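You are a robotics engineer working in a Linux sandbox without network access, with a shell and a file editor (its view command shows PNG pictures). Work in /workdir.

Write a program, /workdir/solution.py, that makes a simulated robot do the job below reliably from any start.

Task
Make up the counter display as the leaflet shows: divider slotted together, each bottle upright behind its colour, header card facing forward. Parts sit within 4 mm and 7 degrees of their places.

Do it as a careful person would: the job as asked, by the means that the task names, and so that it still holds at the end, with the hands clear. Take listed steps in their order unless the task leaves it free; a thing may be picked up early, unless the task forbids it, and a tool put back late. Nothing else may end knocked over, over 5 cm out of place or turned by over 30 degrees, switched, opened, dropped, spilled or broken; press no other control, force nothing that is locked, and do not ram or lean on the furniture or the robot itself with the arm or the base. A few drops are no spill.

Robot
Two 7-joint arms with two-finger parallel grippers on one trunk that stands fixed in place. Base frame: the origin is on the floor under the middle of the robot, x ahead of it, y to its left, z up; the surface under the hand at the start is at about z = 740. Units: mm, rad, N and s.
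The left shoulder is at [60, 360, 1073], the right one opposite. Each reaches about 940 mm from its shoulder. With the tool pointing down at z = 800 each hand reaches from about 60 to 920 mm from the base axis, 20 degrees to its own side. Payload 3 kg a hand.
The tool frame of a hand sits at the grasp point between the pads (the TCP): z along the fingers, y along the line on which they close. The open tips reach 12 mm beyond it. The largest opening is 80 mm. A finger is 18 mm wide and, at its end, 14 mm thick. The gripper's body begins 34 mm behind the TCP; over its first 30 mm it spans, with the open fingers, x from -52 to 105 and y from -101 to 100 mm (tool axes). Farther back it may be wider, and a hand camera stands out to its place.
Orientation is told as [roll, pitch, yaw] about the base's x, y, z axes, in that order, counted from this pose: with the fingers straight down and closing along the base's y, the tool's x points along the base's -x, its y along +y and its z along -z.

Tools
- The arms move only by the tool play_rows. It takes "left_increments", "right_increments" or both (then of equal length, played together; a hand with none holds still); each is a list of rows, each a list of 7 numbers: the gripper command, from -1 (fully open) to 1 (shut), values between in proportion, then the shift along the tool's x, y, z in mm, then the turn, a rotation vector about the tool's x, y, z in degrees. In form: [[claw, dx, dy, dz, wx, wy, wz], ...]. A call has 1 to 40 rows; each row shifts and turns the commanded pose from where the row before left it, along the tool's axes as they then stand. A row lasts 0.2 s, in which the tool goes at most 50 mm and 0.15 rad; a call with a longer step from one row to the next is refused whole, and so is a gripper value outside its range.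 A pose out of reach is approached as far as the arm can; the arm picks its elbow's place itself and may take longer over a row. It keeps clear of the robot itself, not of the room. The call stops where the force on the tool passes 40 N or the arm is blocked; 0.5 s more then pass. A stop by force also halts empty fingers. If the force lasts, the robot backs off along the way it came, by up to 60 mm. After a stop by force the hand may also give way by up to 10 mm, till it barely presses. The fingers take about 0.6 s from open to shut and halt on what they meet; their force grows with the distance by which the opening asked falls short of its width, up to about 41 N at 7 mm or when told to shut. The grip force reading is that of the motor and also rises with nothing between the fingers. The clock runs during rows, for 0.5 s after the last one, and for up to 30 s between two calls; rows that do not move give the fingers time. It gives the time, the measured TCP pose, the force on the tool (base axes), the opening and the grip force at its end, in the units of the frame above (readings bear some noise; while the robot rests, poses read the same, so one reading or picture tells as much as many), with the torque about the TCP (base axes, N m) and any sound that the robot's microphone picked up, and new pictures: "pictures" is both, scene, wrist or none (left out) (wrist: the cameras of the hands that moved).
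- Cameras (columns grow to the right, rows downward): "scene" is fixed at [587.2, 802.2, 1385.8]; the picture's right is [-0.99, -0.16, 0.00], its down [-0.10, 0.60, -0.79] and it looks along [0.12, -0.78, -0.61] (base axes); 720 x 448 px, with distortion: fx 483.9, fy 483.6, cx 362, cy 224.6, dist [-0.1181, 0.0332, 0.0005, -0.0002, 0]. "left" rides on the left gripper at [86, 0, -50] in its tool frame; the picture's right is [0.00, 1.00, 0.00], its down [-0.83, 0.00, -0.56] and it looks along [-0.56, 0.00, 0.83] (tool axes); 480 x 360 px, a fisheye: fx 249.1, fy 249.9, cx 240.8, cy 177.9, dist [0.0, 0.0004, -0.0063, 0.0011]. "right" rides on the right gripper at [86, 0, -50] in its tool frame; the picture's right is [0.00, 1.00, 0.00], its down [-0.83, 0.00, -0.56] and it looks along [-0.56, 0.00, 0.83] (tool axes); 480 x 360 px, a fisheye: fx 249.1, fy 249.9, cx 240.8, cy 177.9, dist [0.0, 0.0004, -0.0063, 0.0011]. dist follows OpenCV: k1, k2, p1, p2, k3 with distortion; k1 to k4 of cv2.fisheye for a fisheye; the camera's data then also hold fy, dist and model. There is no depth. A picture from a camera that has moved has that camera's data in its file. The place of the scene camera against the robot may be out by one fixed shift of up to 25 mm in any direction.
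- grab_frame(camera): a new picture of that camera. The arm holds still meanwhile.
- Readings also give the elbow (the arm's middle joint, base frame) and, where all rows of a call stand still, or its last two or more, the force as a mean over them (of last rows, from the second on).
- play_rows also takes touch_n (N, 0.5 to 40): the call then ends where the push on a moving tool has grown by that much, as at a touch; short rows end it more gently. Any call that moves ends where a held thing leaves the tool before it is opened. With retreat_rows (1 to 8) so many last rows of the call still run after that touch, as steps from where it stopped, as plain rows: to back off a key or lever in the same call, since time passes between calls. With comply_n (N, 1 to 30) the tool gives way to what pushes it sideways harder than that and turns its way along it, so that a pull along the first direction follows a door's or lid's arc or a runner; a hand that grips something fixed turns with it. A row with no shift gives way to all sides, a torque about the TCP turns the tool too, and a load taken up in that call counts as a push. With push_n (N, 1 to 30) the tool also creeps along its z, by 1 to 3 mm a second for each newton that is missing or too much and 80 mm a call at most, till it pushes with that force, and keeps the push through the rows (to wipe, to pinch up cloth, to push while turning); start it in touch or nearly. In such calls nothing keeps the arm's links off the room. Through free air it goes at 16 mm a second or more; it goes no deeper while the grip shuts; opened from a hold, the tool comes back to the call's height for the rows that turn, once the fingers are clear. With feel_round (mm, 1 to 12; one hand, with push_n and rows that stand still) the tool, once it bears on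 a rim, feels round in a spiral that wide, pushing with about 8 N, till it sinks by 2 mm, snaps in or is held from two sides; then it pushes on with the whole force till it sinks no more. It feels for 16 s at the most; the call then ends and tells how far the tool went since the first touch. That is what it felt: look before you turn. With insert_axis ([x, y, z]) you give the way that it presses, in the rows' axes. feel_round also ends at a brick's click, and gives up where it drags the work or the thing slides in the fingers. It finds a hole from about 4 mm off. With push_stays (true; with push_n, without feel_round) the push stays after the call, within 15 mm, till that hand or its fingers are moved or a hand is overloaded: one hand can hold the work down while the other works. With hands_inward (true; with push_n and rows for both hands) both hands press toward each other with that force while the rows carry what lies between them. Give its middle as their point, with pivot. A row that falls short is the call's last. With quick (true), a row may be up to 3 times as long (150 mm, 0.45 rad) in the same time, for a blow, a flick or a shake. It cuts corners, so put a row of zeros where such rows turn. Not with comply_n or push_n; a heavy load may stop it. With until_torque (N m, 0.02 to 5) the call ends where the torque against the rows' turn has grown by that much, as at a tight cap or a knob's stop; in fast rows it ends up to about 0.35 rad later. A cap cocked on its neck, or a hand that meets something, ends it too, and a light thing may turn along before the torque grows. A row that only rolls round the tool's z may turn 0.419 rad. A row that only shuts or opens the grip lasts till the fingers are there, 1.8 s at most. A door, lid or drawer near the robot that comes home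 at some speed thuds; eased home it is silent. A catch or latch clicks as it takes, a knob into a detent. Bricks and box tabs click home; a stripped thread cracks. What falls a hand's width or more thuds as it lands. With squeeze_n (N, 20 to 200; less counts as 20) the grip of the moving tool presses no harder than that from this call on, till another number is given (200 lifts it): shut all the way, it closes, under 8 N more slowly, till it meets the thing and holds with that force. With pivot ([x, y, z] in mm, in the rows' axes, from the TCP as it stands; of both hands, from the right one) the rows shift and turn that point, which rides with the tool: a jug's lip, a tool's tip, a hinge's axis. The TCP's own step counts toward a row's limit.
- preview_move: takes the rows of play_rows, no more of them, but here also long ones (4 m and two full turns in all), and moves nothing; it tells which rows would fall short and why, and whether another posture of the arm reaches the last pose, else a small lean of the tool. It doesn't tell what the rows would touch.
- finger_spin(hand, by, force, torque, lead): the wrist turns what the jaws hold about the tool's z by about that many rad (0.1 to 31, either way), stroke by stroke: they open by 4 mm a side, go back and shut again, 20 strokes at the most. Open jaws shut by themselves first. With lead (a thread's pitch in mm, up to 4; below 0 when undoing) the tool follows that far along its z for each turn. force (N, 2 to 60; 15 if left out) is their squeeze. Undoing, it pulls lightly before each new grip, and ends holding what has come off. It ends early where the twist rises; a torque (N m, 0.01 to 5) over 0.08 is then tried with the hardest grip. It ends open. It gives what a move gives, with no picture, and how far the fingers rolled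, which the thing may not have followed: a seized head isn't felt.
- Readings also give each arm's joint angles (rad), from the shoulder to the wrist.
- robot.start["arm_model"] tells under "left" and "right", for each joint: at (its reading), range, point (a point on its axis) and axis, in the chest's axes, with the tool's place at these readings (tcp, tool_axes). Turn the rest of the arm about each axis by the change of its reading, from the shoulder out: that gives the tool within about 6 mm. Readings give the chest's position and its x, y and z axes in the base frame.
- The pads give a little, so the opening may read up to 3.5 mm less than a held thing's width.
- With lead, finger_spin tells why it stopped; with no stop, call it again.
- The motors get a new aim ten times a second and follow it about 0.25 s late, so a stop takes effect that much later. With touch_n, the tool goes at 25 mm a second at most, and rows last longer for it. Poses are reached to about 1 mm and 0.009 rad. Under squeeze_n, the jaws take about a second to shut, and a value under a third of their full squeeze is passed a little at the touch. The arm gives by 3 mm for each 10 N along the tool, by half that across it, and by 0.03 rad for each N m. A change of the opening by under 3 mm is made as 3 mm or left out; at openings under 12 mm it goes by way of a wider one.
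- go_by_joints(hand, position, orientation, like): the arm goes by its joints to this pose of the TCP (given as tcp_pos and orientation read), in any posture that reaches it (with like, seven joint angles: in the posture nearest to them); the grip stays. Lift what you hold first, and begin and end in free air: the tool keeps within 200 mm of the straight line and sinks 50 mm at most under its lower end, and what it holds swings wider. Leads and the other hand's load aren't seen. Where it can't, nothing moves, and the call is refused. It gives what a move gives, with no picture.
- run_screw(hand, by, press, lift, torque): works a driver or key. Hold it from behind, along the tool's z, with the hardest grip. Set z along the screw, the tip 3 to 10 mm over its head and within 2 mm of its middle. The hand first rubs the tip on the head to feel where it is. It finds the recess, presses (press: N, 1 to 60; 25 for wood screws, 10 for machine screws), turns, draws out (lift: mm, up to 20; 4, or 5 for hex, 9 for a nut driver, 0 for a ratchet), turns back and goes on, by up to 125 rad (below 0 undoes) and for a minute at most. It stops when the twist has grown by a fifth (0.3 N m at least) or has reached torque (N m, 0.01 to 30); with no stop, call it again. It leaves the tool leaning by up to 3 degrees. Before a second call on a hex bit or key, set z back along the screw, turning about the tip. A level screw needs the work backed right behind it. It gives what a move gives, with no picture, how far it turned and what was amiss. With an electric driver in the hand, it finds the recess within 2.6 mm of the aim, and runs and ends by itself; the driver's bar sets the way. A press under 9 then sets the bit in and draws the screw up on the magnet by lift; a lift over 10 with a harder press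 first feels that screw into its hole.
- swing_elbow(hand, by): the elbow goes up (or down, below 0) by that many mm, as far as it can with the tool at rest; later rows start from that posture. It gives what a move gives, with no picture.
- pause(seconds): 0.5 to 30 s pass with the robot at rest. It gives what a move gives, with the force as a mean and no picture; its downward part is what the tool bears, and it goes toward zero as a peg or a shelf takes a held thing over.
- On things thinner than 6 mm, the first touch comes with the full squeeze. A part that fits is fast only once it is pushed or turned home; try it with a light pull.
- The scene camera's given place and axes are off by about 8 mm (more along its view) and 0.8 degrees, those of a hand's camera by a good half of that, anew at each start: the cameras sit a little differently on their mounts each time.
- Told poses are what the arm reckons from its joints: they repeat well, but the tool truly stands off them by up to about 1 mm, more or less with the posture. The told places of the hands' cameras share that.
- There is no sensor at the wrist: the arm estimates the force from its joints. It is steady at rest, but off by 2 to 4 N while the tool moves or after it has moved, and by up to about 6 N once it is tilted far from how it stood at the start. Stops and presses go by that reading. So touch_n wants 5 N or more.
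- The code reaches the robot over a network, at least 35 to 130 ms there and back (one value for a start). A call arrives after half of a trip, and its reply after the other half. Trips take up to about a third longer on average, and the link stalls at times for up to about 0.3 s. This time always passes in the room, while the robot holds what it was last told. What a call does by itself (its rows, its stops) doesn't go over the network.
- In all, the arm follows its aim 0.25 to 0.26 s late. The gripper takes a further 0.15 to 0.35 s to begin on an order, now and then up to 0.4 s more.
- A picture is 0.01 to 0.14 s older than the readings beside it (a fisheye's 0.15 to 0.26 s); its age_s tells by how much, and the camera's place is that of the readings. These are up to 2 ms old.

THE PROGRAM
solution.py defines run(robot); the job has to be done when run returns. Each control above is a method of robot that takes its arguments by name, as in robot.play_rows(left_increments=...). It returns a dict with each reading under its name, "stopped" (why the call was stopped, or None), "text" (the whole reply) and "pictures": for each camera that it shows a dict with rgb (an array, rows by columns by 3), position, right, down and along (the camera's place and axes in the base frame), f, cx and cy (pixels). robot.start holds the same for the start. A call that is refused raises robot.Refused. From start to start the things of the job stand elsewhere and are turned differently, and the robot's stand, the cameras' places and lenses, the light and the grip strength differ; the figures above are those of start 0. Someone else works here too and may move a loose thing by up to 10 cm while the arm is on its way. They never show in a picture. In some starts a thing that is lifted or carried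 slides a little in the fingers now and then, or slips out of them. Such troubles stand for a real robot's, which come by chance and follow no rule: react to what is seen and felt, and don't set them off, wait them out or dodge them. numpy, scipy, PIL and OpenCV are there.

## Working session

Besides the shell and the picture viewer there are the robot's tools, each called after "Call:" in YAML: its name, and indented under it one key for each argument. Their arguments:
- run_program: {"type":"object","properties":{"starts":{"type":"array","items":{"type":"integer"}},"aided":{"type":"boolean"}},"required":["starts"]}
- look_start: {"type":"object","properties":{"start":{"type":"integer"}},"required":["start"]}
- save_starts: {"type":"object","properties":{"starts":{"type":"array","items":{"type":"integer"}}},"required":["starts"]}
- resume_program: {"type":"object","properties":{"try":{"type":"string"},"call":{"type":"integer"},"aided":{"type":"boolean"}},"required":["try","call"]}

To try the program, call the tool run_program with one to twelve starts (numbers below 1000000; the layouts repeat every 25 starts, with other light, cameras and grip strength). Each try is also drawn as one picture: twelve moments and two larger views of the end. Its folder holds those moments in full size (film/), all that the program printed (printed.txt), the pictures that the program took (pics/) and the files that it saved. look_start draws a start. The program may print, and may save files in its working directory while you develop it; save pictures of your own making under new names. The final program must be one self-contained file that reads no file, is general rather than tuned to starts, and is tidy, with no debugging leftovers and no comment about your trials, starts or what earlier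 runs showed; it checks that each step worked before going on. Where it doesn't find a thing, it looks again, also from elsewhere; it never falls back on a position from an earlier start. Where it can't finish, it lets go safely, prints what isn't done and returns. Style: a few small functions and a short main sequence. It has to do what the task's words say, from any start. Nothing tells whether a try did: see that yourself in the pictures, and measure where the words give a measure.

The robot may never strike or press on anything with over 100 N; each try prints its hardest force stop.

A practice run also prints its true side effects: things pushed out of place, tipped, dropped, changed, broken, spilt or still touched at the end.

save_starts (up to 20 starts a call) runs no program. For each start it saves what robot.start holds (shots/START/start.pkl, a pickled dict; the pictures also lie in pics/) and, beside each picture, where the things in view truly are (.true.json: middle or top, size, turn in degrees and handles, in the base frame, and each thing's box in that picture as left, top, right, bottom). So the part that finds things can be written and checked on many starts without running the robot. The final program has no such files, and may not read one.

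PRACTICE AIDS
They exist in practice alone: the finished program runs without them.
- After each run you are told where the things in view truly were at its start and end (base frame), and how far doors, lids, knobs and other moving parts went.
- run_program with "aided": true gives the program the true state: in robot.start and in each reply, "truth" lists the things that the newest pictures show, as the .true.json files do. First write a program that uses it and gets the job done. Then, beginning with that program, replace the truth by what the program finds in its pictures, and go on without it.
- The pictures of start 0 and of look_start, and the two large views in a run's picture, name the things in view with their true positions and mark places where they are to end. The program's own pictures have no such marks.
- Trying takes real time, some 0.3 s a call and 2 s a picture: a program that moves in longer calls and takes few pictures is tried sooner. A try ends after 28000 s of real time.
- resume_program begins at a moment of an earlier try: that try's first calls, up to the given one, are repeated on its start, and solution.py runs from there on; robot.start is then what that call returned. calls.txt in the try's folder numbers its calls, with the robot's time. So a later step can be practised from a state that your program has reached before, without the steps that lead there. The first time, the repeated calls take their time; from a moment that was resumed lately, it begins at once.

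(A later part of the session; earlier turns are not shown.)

View /workdir/v/m0.png

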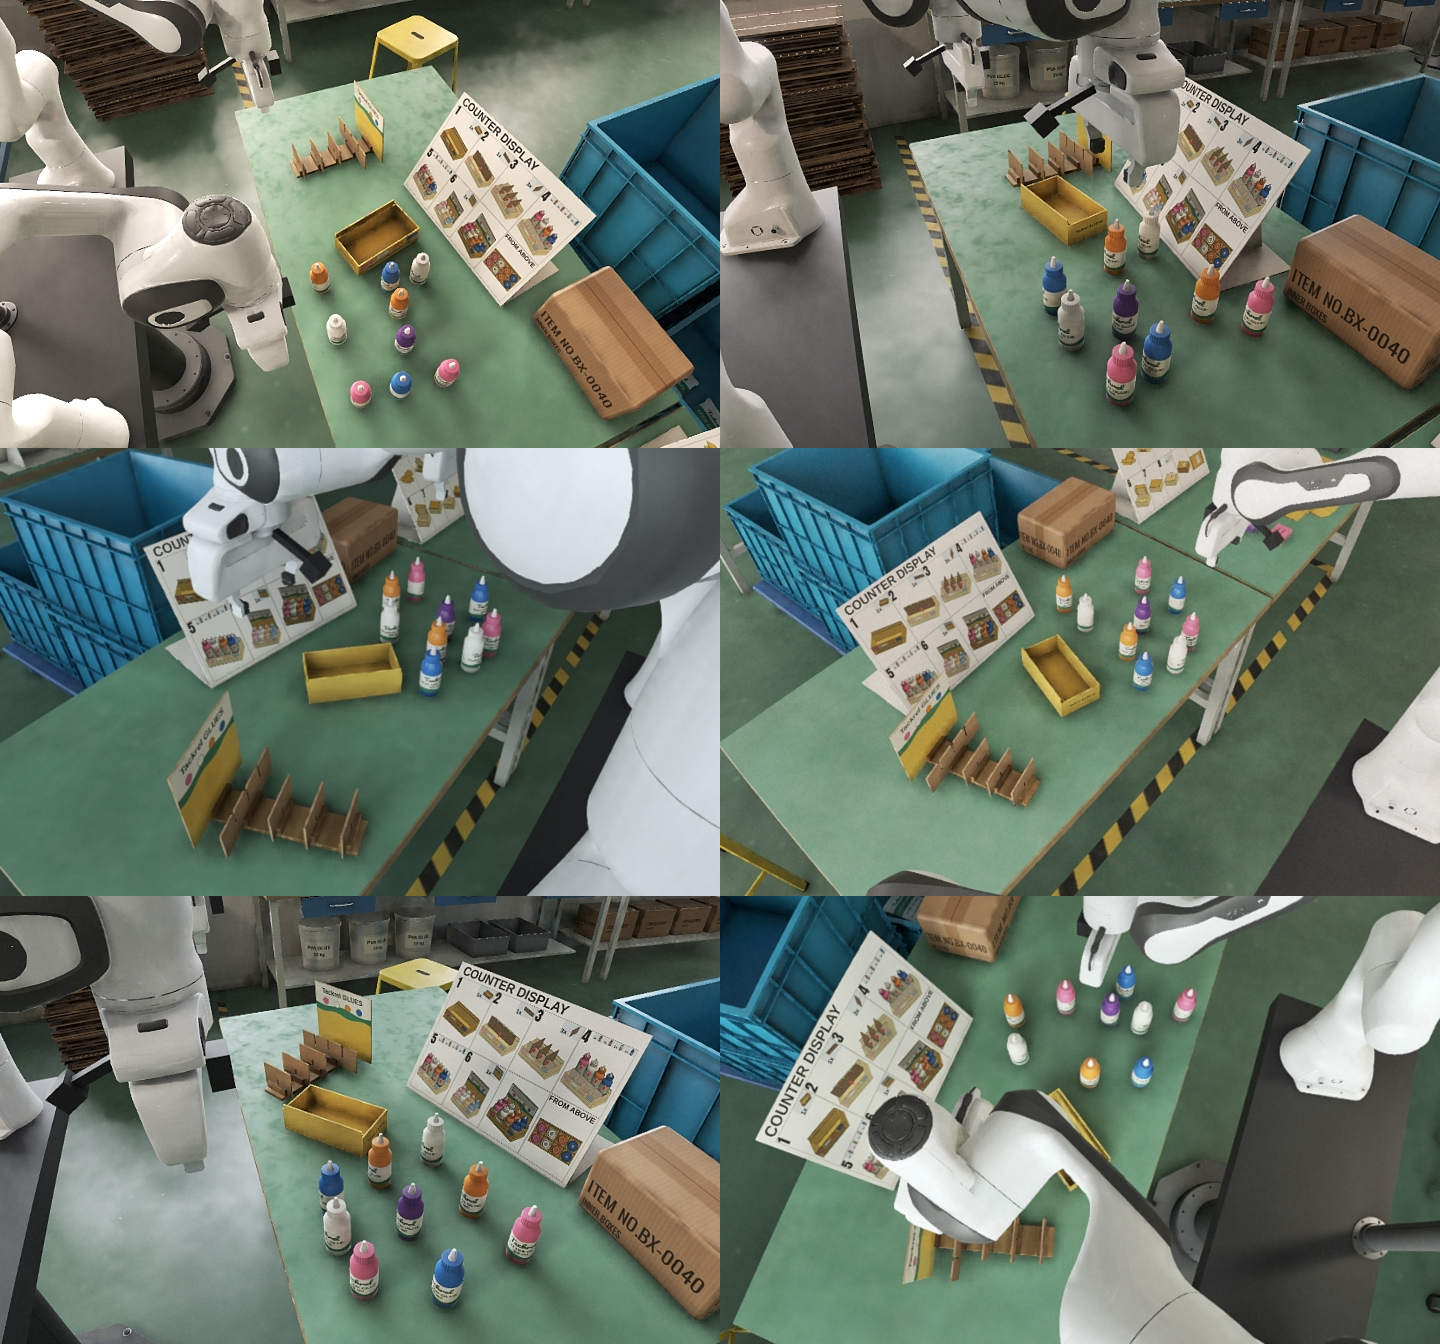

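View /workdir/v/m1.png

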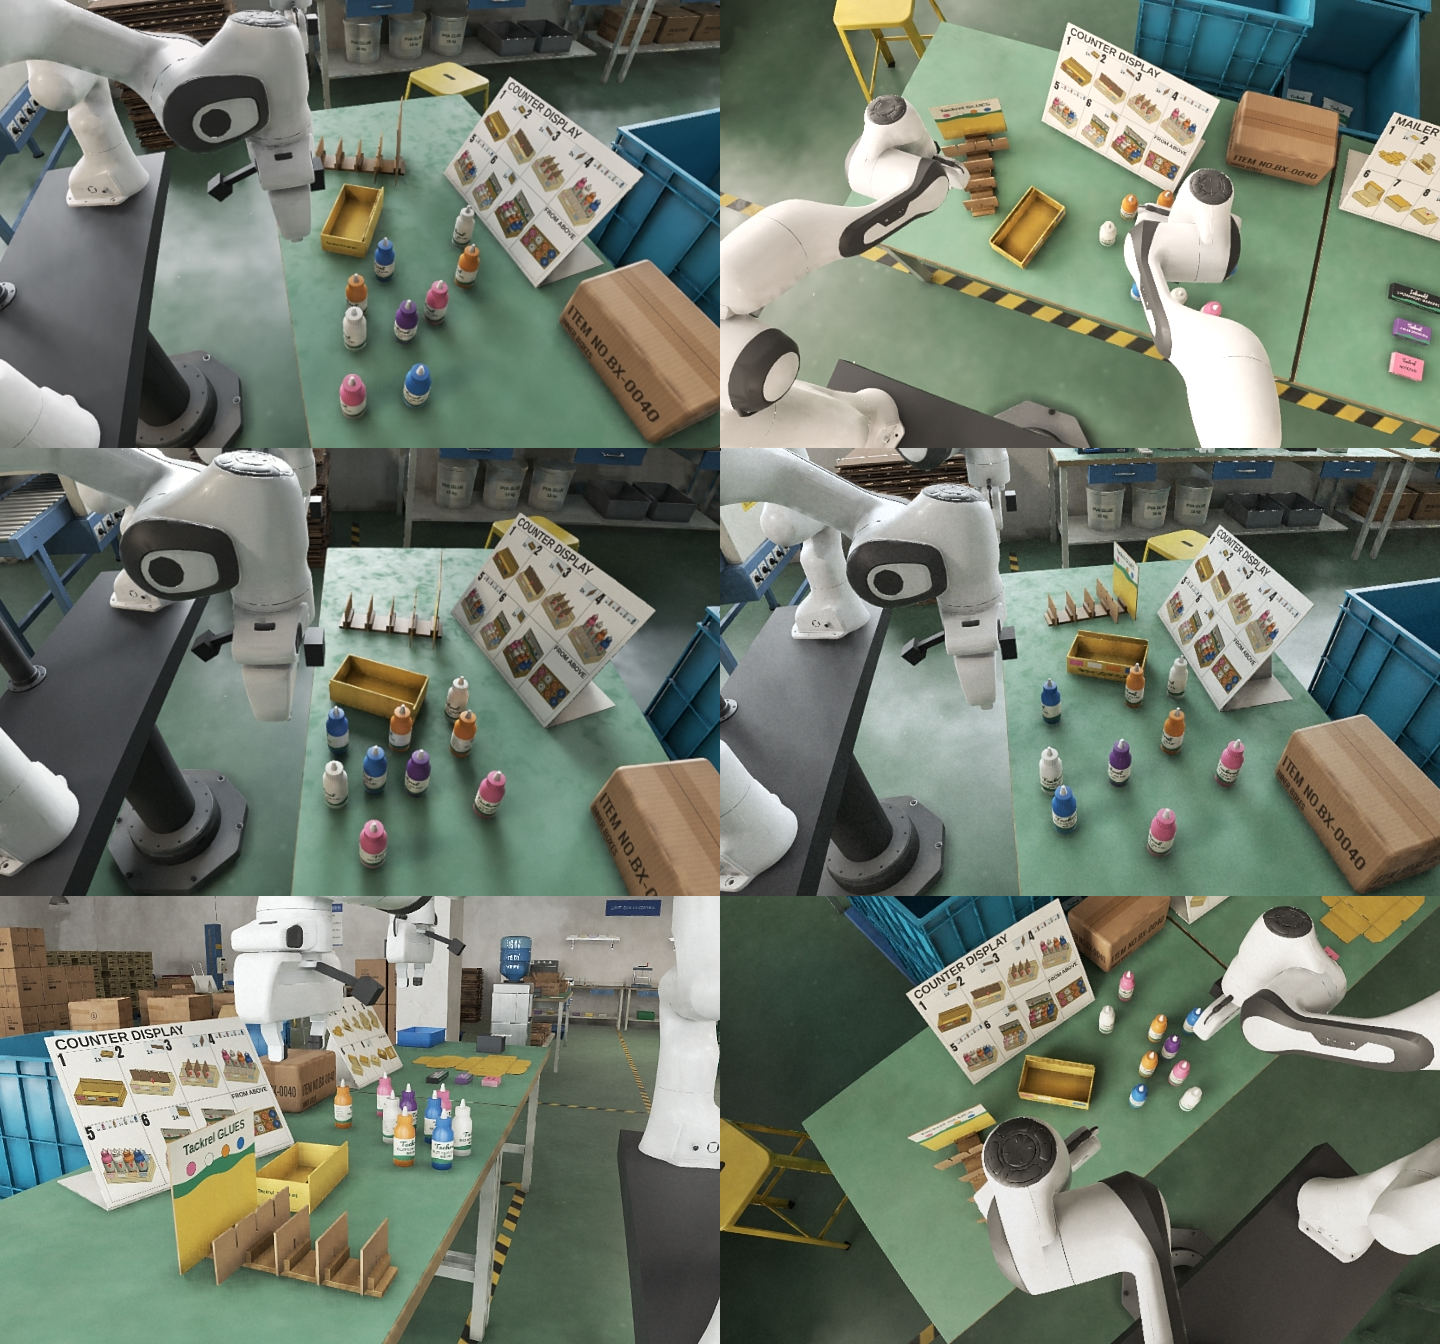

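```bash
cd /workdir && cat > lib0.py <<'E'
import numpy as np, cv2, pickle
from scipy.spatial.transform import Rotation as Rot
R0=np.diag([-1.,1.,-1.])
def rot_of(o): return Rot.from_euler('xyz',o).as_matrix()@R0
def rpy_of(R): return Rot.from_matrix(R@R0.T).as_euler('xyz')
def project(c,P):
    P=np.asarray(P,float); d=P-np.asarray(c['position'])
    x=d@np.asarray(c['right']); y=d@np.asarray(c['down']); z=d@np.asarray(c['along'])
    k=c['dist']
    if c['model']=='fisheye':
        r=np.hypot(x,y); t=np.arctan2(r,z); t2=t*t
        s=t*(1+t2*(k[0]+t2*(k[1]+t2*(k[2]+t2*k[3]))))/np.maximum(r,1e-9)
        u,v=x*s,y*s
    else:
        x=x/z;y=y/z;r2=x*x+y*y;g=1+r2*(k[0]+r2*(k[1]+r2*k[4]))
        u=x*g+2*k[2]*x*y+k[3]*(r2+2*x*x); v=y*g+k[2]*(r2+2*y*y)+2*k[3]*x*y
    return np.stack([c['cx']+c['f']*u,c['cy']+c['fy']*v],-1)
def rays(c,uv):
    uv=np.asarray(uv,float); sh=uv.shape[:-1]; uv=uv.reshape(-1,1,2)
    K=np.array([[c['f'],0,c['cx']],[0,c['fy'],c['cy']],[0,0,1]])
    if c['model']=='fisheye': n=cv2.fisheye.undistortPoints(uv,K,np.array(c['dist'],float))
    else: n=cv2.undistortPoints(uv,K,np.array(c['dist'],float))
    n=n.reshape(-1,2)
    d=n[:,:1]*np.asarray(c['right'])+n[:,1:]*np.asarray(c['down'])+np.asarray(c['along'])
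    d/=np.linalg.norm(d,axis=1,keepdims=True)
    return d.reshape(*sh,3)
def onz(c,uv,z):
    d=rays(c,uv); p=np.asarray(c['position'])
    return p+d*((z-p[2])/d[...,2:])
class Bot:
    def __init__(s,robot):
        s.r=robot; s.last=robot.start; s.claw={'left':-1,'right':-1}; s.shots=[]
    def pose(s,h): return np.array(s.last[h+'_tcp_pos'],float),rot_of(s.last[h+'_orientation'])
    def rows(s,h,p,R,step=40,ang=0.13,claw=None,start=None):
        p0,Ra=start or s.pose(h)
        if claw is not None: s.claw[h]=claw
        rv=Rot.from_matrix(Ra.T@R).as_rotvec()
        n=max(1,int(np.ceil(max(np.linalg.norm(p-p0)/step,np.linalg.norm(rv)/ang))))
        out=[];Rc=Ra
        for i in range(n):
            out.append([s.claw[h],*(Rc.T@(p-p0)/n),*np.degrees(rv/n)])
            Rc=Rc@Rot.from_rotvec(rv/n).as_matrix()
        return [[float(x) for x in r] for r in out]
    def move(s,h,p,R,step=40,ang=0.13,claw=None,**kw):
        rows=s.rows(h,np.asarray(p,float),R,step,ang,claw)
        for i in range(0,len(rows),40):
            s.last=s.r.play_rows(**{h+'_increments':rows[i:i+40]},**kw)
            if s.last['stopped']: print('STOP',s.last['stopped']);break
        q,Q=s.pose(h)
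        print(h,'->',np.round(p,1),'err',np.round(q-p,1),np.round(np.degrees(Rot.from_matrix(Q@R.T).as_rotvec()),2),'q',s.last[h+'_joint angles'],'F',s.last[h+'_ft_force'],'gap',s.last[h+'_finger_gap'],'t',s.last['clock'])
        return s.last
    def shot(s,cam,tag=''):
        r=s.r.grab_frame(camera=cam)
        c=r['pictures'][cam]; c=dict(c); c['tag']=tag; c['cam']=cam; c['read']={k:v for k,v in r.items() if k!='pictures'}
        s.shots.append(c); return c
    def save(s,name='shots.pkl'): pickle.dump(s.shots,open(name,'wb'))
CAMP=np.array([86.,0,-50]); CAMA=np.array([-0.5628,0,0.8266])
def look_pose(target,dist,yaw,dip):
    """camera looks at target from dist, heading yaw (deg), dip below horizontal (deg)"""
    pitch=-(np.radians(90-dip)-np.arctan2(0.5628,0.8266))
    R=rot_of([0,pitch,np.radians(yaw)])
    return np.asarray(target,float)-dist*(R@CAMA)-R@CAMP,R
E
python3 -c "
from lib0 import *
d=pickle.load(open('shots/0/start.pkl','rb'));c=d['pictures']['scene']
print(onz(c,[[172,311],[246,185]],740))
print(project(c,[[808,113,771]]))
for s,pts in [(3,[[397,180],[495,283]]),(4,[[212,238],[356,155]]),(22,[[108,315],[294,252]])]:
    d=pickle.load(open(f'shots/{s}/start.pkl','rb'));c=d['pictures']['scene']
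    print(s,onz(c,pts,740))
print(look_pose([900,0,850],200,0,30))
"
```

```text
[[1016.80584735  282.11543604  740.        ]
 [1025.36781815 -136.47573066  740.        ]]
[[305.55544733 249.88558711]]
3 [[ 836.60370036  269.57669603  740.        ]
 [ 806.55938746 -170.30189318  740.        ]]
4 [[ 809.58697597  132.77910304  740.        ]
 [ 753.41868493 -286.42743193  740.        ]]
22 [[931.0704286  288.83452303 740.        ]
 [815.06234044 -94.6523157  740.        ]]
(array([825.97631894,   0.        , 942.32892636]), array([[-0.90069396,  0.        ,  0.43445412],
       [ 0.        ,  1.        ,  0.        ],
       [-0.43445412,  0.        , -0.90069396]]))
```

```bash
cd /workdir && cat > ex1.py <<'E'
def run(robot):
    b=Bot(robot)
    print([k for k in robot.start])
    c=np.array([781.,-77,740]); u=np.array([-0.133,-0.991,0]); n=np.array([0.991,-0.133,0]); up=n*0.42+np.array([0,0,0.907])
    b.move('right',[450,-480,1100],rot_of([0,0,0]))
    for (a,h,dip) in [(-150,200,25),(-50,200,25),(50,200,25),(150,200,25),(150,80,40),(50,80,40),(-50,80,40),(-150,80,40)]:
        p,R=look_pose(c+a*u+h*up,175,-8,dip)
        b.move('left',p,R); b.shot('left',f'leaf{a}_{h}')
    box=np.array([605,-41,770.])
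    b.move('left',[600,50,1000],rot_of([0,0,0]))
    for yaw,dip,dist in [(46,85,230),(46,55,220),(0,50,220),(-44,50,220),(-44,85,230)]:
        p,R=look_pose(box,dist,yaw,dip)
        b.move('left',p,R); b.shot('left',f'box{yaw}_{dip}')
    b.move('left',[500,100,1050],rot_of([0,0,0]))
    st=np.array([492,289,790.])
    for yaw,dip,dist,off in [(21,55,260,0),(21,45,200,-60),(21,70,250,40),(-30,55,250,0)]:
        p,R=look_pose(st+off*np.array([0.934,0.358,0]),dist,yaw,dip)
        p[2]=max(p[2],945 if off>=0 else 0)
        b.move('left',p,R); b.shot('left',f'stand{yaw}_{dip}')
    b.move('left',[500,300,1100],rot_of([0,0,0]))
    b.move('right',[550,-200,1050],rot_of([0,0,0]))
    for yaw,dip,dist in [(90,55,260),(136,50,230),(100,45,230)]:
        p,R=look_pose(box,dist,yaw,dip)
        p[2]=max(p[2],930)
        b.move('right',p,R); b.shot('right',f'rbox{yaw}_{dip}')
    print(b.last['text'])
    b.save()
E
cat lib0.py ex1.py > solution.py
```

```text
(no output)
```

Call:
run_program:
  starts: [4]
  aided: true

```text
start 4: the program ran to its end; ended at 52 s after 45 calls; force stops 0; side effects: none; picture: runs/004_start4/film.png
truly, at the start (base frame, mm): counter box middle [605.0, -41.0, 771.0], turned 46.0 degrees; long divider strip middle [543.0, 309.0, 777.0], turned -69.0 degrees; short divider strip middle [389.0, 249.0, 777.0], turned -69.0 degrees; short divider strip middle [441.0, 269.0, 777.0], turned -69.0 degrees; short divider strip middle [492.0, 289.0, 777.0], turned -69.0 degrees; header card middle [593.0, 329.0, 833.0], turned -69.0 degrees; blue display bottle middle [461.0, -109.0, 797.0], turned -119.0 degrees; white display bottle middle [429.0, -226.0, 797.0], turned -87.0 degrees; pink display bottle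 middle [421.0, -295.0, 797.0], turned -119.0 degrees; orange display bottle middle [500.0, -200.0, 797.0], turned -114.0 degrees; blue display bottle middle [501.0, -402.0, 797.0], turned -100.0 degrees; white display bottle middle [620.0, -204.0, 797.0], turned -118.0 degrees; orange display bottle middle [679.0, -297.0, 797.0], turned -112.0 degrees; pink display bottle middle [666.0, -390.0, 797.0], turned 55.0 degrees; purple display bottle middle [525.0, -282.0, 797.0], turned -67.0 degrees; strip stand middle [492.0, 289.0, 752.0], turned -69.0 degrees
truly, at the end (base frame, mm): counter box middle [605.0, -41.0, 771.0], turned 46.0 degrees; long divider strip middle [543.0, 309.0, 777.0], turned -69.0 degrees; short divider strip middle [389.0, 249.0, 777.0], turned -69.0 degrees; short divider strip middle [441.0, 269.0, 777.0], turned -69.0 degrees; short divider strip middle [492.0, 289.0, 777.0], turned -69.0 degrees; header card middle [593.0, 329.0, 833.0], turned -69.0 degrees; blue display bottle middle [461.0, -109.0, 797.0], turned -119.0 degrees; white display bottle middle [429.0, -226.0, 797.0], turned -87.0 degrees; pink display bottle middle [421.0, -295.0, 797.0], turned -119.0 degrees; orange display bottle middle [500.0, -200.0, 797.0], turned -114.0 degrees; blue display bottle middle [501.0, -402.0, 797.0], turned -100.0 degrees; white display bottle middle [620.0, -204.0, 797.0], turned -118.0 degrees; pink display bottle middle [666.0, -390.0, 797.0], turned 55.0 degrees; purple display bottle middle [525.0, -282.0, 797.0], turned -67.0 degrees; leaflet middle [885.0, -77.0, 873.0], turned -98.0 degrees; strip stand middle [492.0, 289.0, 752.0], turned -69.0 degrees
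7.5
left -> [627.  -62.2 913.5] err [-5.   3.3 -1.9] [-2.18 -1.6   0.12] q [0.407, 1.26, 0.81, 0.576, -0.735, 1.932, 0.051] F [0.0, -0.5, -0.7] gap 80.0 t 29.2
left -> [ 500  100 1050] err [0.7 0.5 1.1] [ 0.29 -0.29 -0.11] q [-1.206, 0.387, 1.829, 2.206, -0.436, 1.079, 0.855] F [-0.8, 1.2, 0.0] gap 80.0 t 32.2
left -> [433.7 266.6 954.1] err [-1.3 -1.4  0.6] [-0.25 -0.15  0.08] q [-1.836, 0.637, 2.025, 2.698, -0.757, 0.899, 1.171] F [1.1, -1.9, 1.3] gap 80.0 t 34.0
left -> [391.5 250.5 898.3] err [ 0.4  0.2 -0.6] [-0.01  0.03  0.31] q [-1.906, 0.476, 2.073, 2.885, -1.056, 0.599, 1.482] F [0.4, -0.8, 1.3] gap 80.0 t 35.0
left -> [515.9 298.1 955.3] err [-0.8  0.5 -0.8] [ 0.16 -0.1  -0.23] q [-1.408, 0.548, 1.557, 2.313, -0.471, 1.105, 0.843] F [-1.2, -0.4, 0.5] gap 80.0 t 37.1
left -> [442.9 317.4 945.9] err [ 0.4 -0.9  1.4] [-0.13  0.01 -0.02] q [-1.838, 0.794, 1.887, 2.676, -0.925, 1.002, 0.255] F [0.6, -0.2, 1.2] gap 80.0 t 39.3
left -> [ 500  300 1100] err [ 0.5 -0.2  0.1] [ 0.4   0.23 -0.  ] q [-1.806, 0.696, 2.131, 2.311, -0.604, 1.309, 0.628] F [-0.3, -0.2, 0.0] gap 80.0 t 41.1
right -> [ 550 -200 1050] err [-0.3 -1.   0.3] [0. 0. 0.] q [0.096, -0.077, 0.213, 2.213, 0.019, 1.004, 0.3] F [-0.4, 1.0, 0.2] gap 80.0 t 44.0
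right -> [ 605.  -103.5  934.1] err [0.6 0.8 0.2] [ 0.05 -0.17 -0.22] q [0.124, 0.342, 0.33, 2.009, -0.136, 0.805, -1.038] F [-0.1, -0.3, 0.5] gap 80.0 t 47.9
right -> [646.2 -80.8 930. ] err [-0.1  0.2 -0.2] [0.02 0.19 0.32] q [0.009, 0.525, 0.471, 1.77, -0.166, 0.941, -1.85] F [-0.6, -1.9, 0.2] gap 80.0 t 49.9
right -> [ 617.  -108.8  930. ] err [ 0.  -0.4  0.3] [-0.05  0.1  -0.4 ] q [-0.023, 0.374, 0.429, 2.009, 0.044, 0.754, -1.393] F [-0.4, 0.9, 0.6] gap 80.0 t 51.5
clock: 51.5
left_tcp_pos: [500.3, 300.3, 1099.8]
left_orientation: [0.007, 0.004, -0.002]
left_ft_force: [-0.5, -0.6, 0.5]
left_torque: [0.09, -0.17, 0.14]
left_finger_gap: 80.0
left_grasp_force: 0.0
left_joint angles: [-1.806, 0.698, 2.129, 2.311, -0.604, 1.309, 0.628]
left_elbow: [87.9, 540.8, 1343.0]
right_tcp_pos: [617.0, -109.2, 930.3]
right_orientation: [0.002, -0.187, 1.738]
right_ft_force: [-0.4, 0.9, 0.6]
right_torque: [-0.05, 0.01, -0.04]
right_finger_gap: 80.0
right_grasp_force: 0.0
right_joint angles: [-0.023, 0.374, 0.429, 2.009, 0.044, 0.754, -1.393]
right_elbow: [245.9, -330.2, 1340.0]
right joints allow a turn about the tool's z of: [3.665, -2.793]
chest position: [0.1, 0.1, 1073.0]
chest axes: [[1.0, 0.0, 0.0001], [0.0, 1.0, 0.0], [-0.0001, 0.0, 1.0]]
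```

```bash
cd /workdir && ls -R runs/004_start4 | head -70; head -c 5000 runs/004_start4/printed.txt; head -20 runs/004_start4/calls.txt
```

```text
runs/004_start4:
calls.txt
film
film.png
pics
printed.txt
shots.pkl
solution.py

runs/004_start4/film:
00_0s.png
01_6s.png
02_11s.png
03_11s.png
04_16s.png
05_21s.png
06_27s.png
07_34s.png
08_39s.png
09_39s.png
10_48s.png
11_52s.png

runs/004_start4/pics:
000_left.json
000_left.png
000_right.json
000_right.png
000_scene.json
000_scene.png
003_left.json
003_left.png
006_left.json
006_left.png
008_left.json
008_left.png
010_left.json
010_left.png
012_left.json
012_left.png
015_left.json
015_left.png
017_left.json
017_left.png
020_left.json
020_left.png
024_left.json
024_left.png
026_left.json
026_left.png
028_left.json
028_left.png
031_left.json
031_left.png
033_left.json
033_left.png
037_left.json
037_left.png
039_left.json
039_left.png
041_left.json
041_left.png
044_left.json
044_left.png
049_right.json
049_right.png
051_right.json
051_right.png
053_right.json
053_right.png
['stopped', 'text', 'clock', 'left_tcp_pos', 'left_orientation', 'left_ft_force', 'left_torque', 'left_finger_gap', 'left_grasp_force', 'left_joint angles', 'left_elbow', 'right_tcp_pos', 'right_orientation', 'right_ft_force', 'right_torque', 'right_finger_gap', 'right_grasp_force', 'right_joint angles', 'right_elbow', 'chest position', 'chest axes', 'truth', 'pictures', 'arm_model']
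right -> [ 450 -480 1100] err [-0.5 -0.3 -0.3] [ 0.17 -0.11  0.  ] q [-0.136, -0.457, -0.148, 2.456, -0.068, 1.138, -0.241] F [-0.2, 1.7, 0.8] gap 80.0 t 1.6
left -> [825.6  68.7 996.4] err [0.2 1.1 1.6] [-0.01 -0.07  0.21] q [0.351, 0.707, 0.024, 1.398, -0.267, 0.525, 0.426] F [-1.8, -0.5, 0.2] gap 80.0 t 4.5
left -> [812.3 -30.4 996.4] err [-0.6 -0.8 -0.9] [-0.09  0.05 -0.25] q [0.499, 0.833, -0.002, 1.18, -0.297, 0.642, 0.55] F [-0.8, -0.5, 0.3] gap 80.0 t 5.8
left -> [ 799.  -129.5  996.4] err [-0.1  0.7 -0.8] [ 0.34 -0.07 -0.1 ] q [0.628, 1.126, -0.019, 0.651, -0.291, 0.904, 0.609] F [-1.2, -0.2, 1.0] gap 80.0 t 7.2
left -> [ 785.7 -228.6  996.4] err [11.7 92.2 -1. ] [ 0.25  0.   -0.28] q [0.641, 1.243, -0.024, 0.442, -0.269, 0.997, 0.586] F [0.2, -1.3, 1.0] gap 80.0 t 8.2
left -> [ 757.  -224.9  900.3] err [38.1 85.9 92.5] [ -1.74 -14.75  -0.15] q [0.646, 1.227, -0.03, 0.471, -0.269, 0.984, 0.597] F [-0.6, 0.5, 1.6] gap 80.0 t 9.8
left -> [ 770.3 -125.8  900.3] err [ 9.5 -4.9 42. ] [-1.11 -6.68 -0.13] q [0.672, 1.332, -0.188, 0.365, -0.007, 1.103, 0.52] F [-1.1, 0.0, 2.5] gap 80.0 t 10.9
left -> [783.6 -26.7 900.3] err [-0.2  0.4 -1.4] [-0.09  0.18  0.29] q [0.051, 1.152, 0.843, 1.051, -0.998, 1.033, 0.752] F [0.1, -0.7, 1.1] gap 80.0 t 14.2
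left -> [796.9  72.4 900.3] err [ 0.1 -1.2  1.2] [ 0.12  0.04 -0.28] q [-0.183, 1.056, 0.873, 1.279, -1.004, 0.946, 0.693] F [-1.0, -0.8, 0.8] gap 80.0 t 16.1
left -> [ 600   50 1000] err [0.9 0.3 0. ] [ 0.11 -0.   -0.11] q [-0.497, 0.649, 1.204, 1.829, -0.67, 1.147, 0.939] F [-0.5, -0.3, -0.6] gap 80.0 t 18.8
left -> [626.2 -19.  913.5] err [0.5 0.  0.7] [-0.03  0.17  0.24] q [-0.272, 0.991, 1.018, 1.522, -0.33, 1.122, 1.492] F [-0.4, -0.6, 1.0] gap 80.0 t 21.2
left -> [577.5 -69.4 901.3] err [-0.7  0.7 -1.5] [-0.24 -0.16 -0.22] q [0.009, 0.761, 0.826, 1.688, -0.668, 0.988, 1.88] F [0.8, -0.4, -0.1] gap 80.0 t 23.6
left -> [554.2 -41.  897.4] err [ 0.  -0.2  0.2] [ 0.28 -0.32  0.03] q [-0.154, 0.709, 0.946, 1.89, -0.846, 0.892, 1.22] F [0.6, -0.2, -0.1] gap 80.0 t 25.6
left -> [568.4  -5.7 897.4] err [-0.  -0.6  0. ] [0.01 0.18 0.1 ] q [-0.36, 0.791, 1.084, 1.941, -0.911, 0.88, 0.41] F [-0.7, -1.5, 1.6] gap 80.0 t 27.5
left -> [627.  -62.2 913.5] err [-5.   3.3 -1.9] [-2.18 -1.6   0.12] q [0.407, 1.26, 0.81, 0.576, -0.735, 1.932, 0.051] F [0.0, -0.5, -0.7] gap 80.0 t 29.2
left -> [ 500  100 1050] err [0.7 0.5 1.1] [ 0.29 -0.29 -0.11] q [-1.206, 0.387, 1.829, 2.206, -0.436, 1.079, 0.855] F [-0.8, 1.2, 0.0] gap 80.0 t 32.2
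left -> [433.7 266.6 954.1] err [-1.3 -1.4  0.6] [-0.25 -0.15  0.08] q [-1.836, 0.637, 2.025, 2.698, -0.757, 0.899, 1.171] F [1.1, -1.9, 1.3] gap 80.0 t 34.0
left -> [391.5 250.5 898.3] err [ 0.4  0.2 -0.6] [-0.01  0.03  0.31] q [-1.906, 0.476, 2.073, 2.885, -1.056, 0.599, 1.482] F [0.4, -0.8, 1.3] gap 80.0 t 35.0
left -> [515.9 298.1 955.3] err [-0.8  0.5 -0.8] [ 0.16 -0.1  -0.23] q [-1.408, 0.548, 1.557, 2.313, -0.471, 1.105, 0.843] F [-1.2, -0.4, 0.5] gap 80.0 t 37.1
left -> [442.9 317.4 945.9] err [ 0.4 -0.9  1.4] [-0.13  0.01 -0.02] q [-1.838, 0.794, 1.887, 2.676, -0.925, 1.002, 0.255] F [0.6, -0.2, 1.2] gap 80.0 t 39.3
left -> [ 500  300 1100] err [ 0.5 -0.2  0.1] [ 0.4   0.23 -0.  ] q [-1.806, 0.696, 2.131, 2.311, -0.604, 1.309, 0.628] F [-0.3, -0.2, 0.0] gap 80.0 t 41.1
right -> [ 550 -200 1050] err [-0.3 -1.   0.3] [0. 0. 0.] q [0.096, -0.077, 0.213, 2.213, 0.019, 1.004, 0.3] F [-0.4, 1.0, 0.2] gap 80.0 t 44.0
right -> [ 605.  -103.5  934.1] err [0.6 0.8 0.2] [ 0.05 -0.17 -0.22] q [0.124, 0.342, 0.33, 2.009, -0.136, 0.805, -1.038] F [-0.1, -0.3, 0.5] gap 80.0 t 47.9
right -> [646.2 -80.8 930. ] err [-0.1  0.2 -0.2] [0.02 0.19 0.32] q [0.009, 0.525, 0.471, 1.77, -0.166, 0.941, -1.85] F [-0.6, -1.9, 0.2] gap 80.0 t 49.9
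right -> [ 617.  -108.8  930. ] err [ 0.  -0.4  0.3] [-0.05  0.1  -0.4 ] q [-0.023, 0.374, 0.429, 2.009, 0.044, 0.754, -1.393] F [-0.4, 0.9, 0.6] gap 80.0 t 51.5
clock: 51.5
left_tcp_pos: [500.3, 300.3, 1099.8]
left_orientation: [0.007, 0.004, -0.002]
left_ft_force: [-0.5, -0.6, 0.5]
left_torque: [0.09, -0.17, 0.14]
left_finger_gap: 80.0
left_grasp_force: 0.0
left_joint angles: [-1.806, 0.698, 2.129, 2.311, -0.604, 1.309, 0.628]
left_elbow: [87.9, 540.8, 1343.0]
right_tcp_pos: [617.0, -109.2, 930.3]
right_orientation: [0.002, -0.187, 1.738]
right_ft_force: [-0.4, 0.9, 0.6]
right_torque: [-0.05, 0.01, -0.04]
right_finger_gap: 80.0
right_grasp_force: 0.0
right_joint angles: [-0.023, 0.374, 0.429, 2.009, 0.044, 0.754, -1.393]
right_elbow: [245.9, -330.2, 1340.0]
right joints allow a turn about the tool's z of: [3.665, -2.793]
chest position: [0.1,1 1.6 s play_rows
2 4.5 s play_rows
3 4.5 s grab_frame
4 5.8 s play_rows
5 5.9 s grab_frame
6 7.2 s play_rows
7 7.2 s grab_frame
8 8.2 s play_rows
9 8.2 s grab_frame
10 9.8 s play_rows
11 9.9 s grab_frame
12 10.9 s play_rows
13 10.9 s grab_frame
14 14.2 s play_rows
15 14.2 s grab_frame
16 16.1 s play_rows
17 16.2 s grab_frame
18 18.8 s play_rows
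19 21.2 s play_rows
20 21.2 s grab_frame
```

View /workdir/runs/004_start4/film.png

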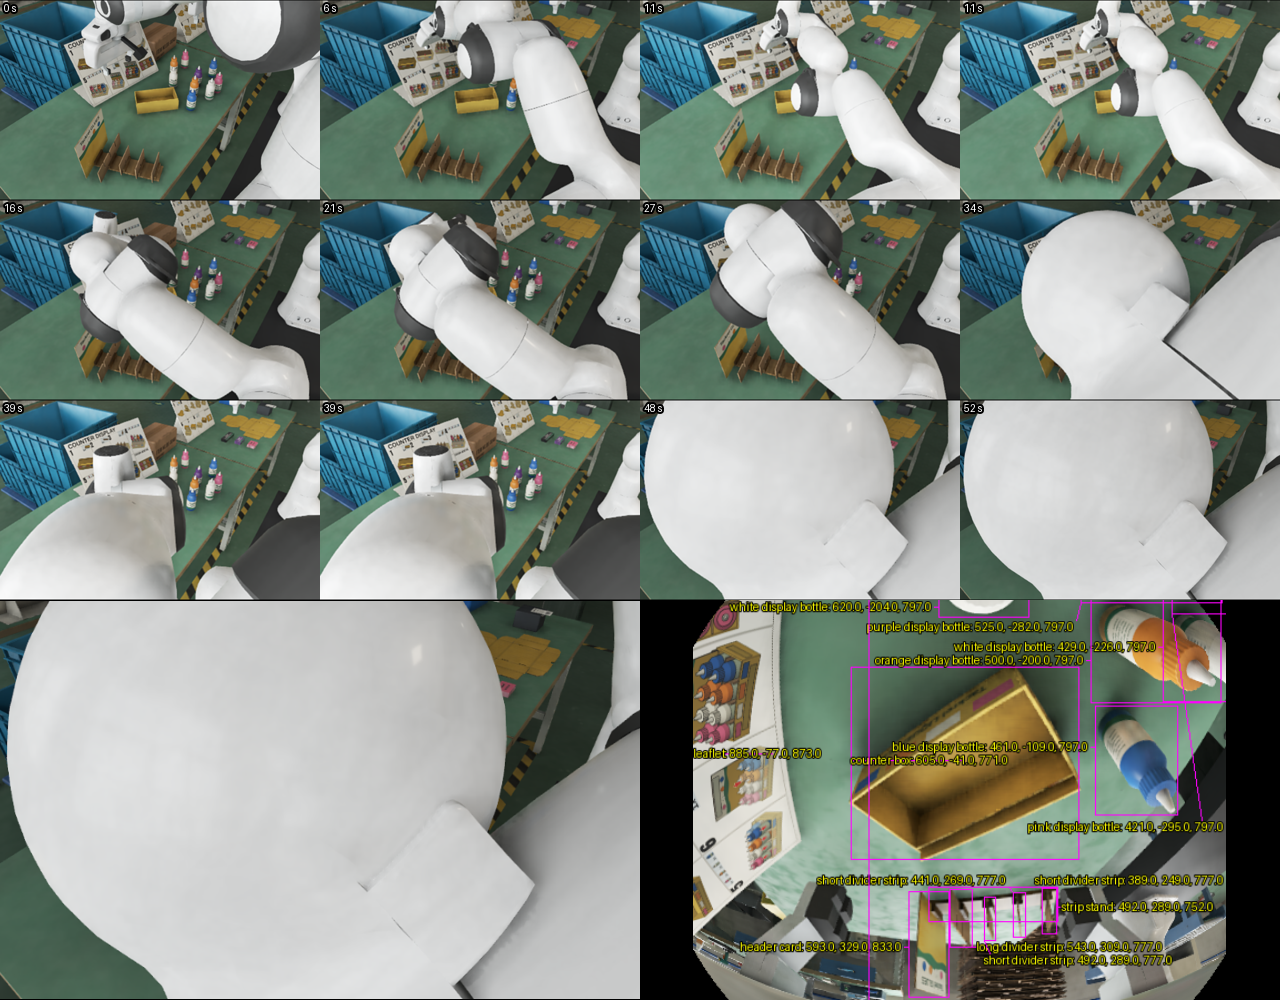

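```bash
cd /workdir && cat > mont.py <<'E'
import sys,pickle,cv2,numpy as np
def mont(ims,cols,scale=1.5,flip=True,out='v/a.png',tags=None):
    t=[]
    for i,im in enumerate(ims):
        if flip: im=im[::-1,::-1]
        im=cv2.resize(np.ascontiguousarray(im),None,fx=scale,fy=scale,interpolation=cv2.INTER_CUBIC)
        if tags: cv2.putText(im,str(tags[i]),(5,16),0,0.55,(255,255,0),2)
        t.append(im)
    h=max(x.shape[0] for x in t); w=max(x.shape[1] for x in t)
    rows=(len(t)+cols-1)//cols
    W=np.zeros((rows*h,cols*w,3),np.uint8)
    for i,x in enumerate(t): W[(i//cols)*h:(i//cols)*h+x.shape[0],(i%cols)*w:(i%cols)*w+x.shape[1]]=x
    cv2.imwrite(out,W[...,::-1])
if __name__=='__main__':
    S=pickle.load(open(sys.argv[1],'rb')); idx=[int(i) for i in sys.argv[2].split(',')]
    mont([S[i]['rgb'] for i in idx],int(sys.argv[3]),float(sys.argv[4]),out=sys.argv[5] if len(sys.argv)>5 else 'v/a.png',tags=[f"{i} {S[i].get('tag','')}" for i in idx])
E
python3 mont.py runs/004_start4/shots.pkl 0,2,7,5 2 1.7 v/a.png; python3 mont.py runs/004_start4/shots.pkl 8,9,10,11,12,18 2 1.5 v/b.png;  python3 mont.py runs/004_start4/shots.pkl 13,14,15,16 2 1.6 v/c.png
```

```text
(no output)
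```

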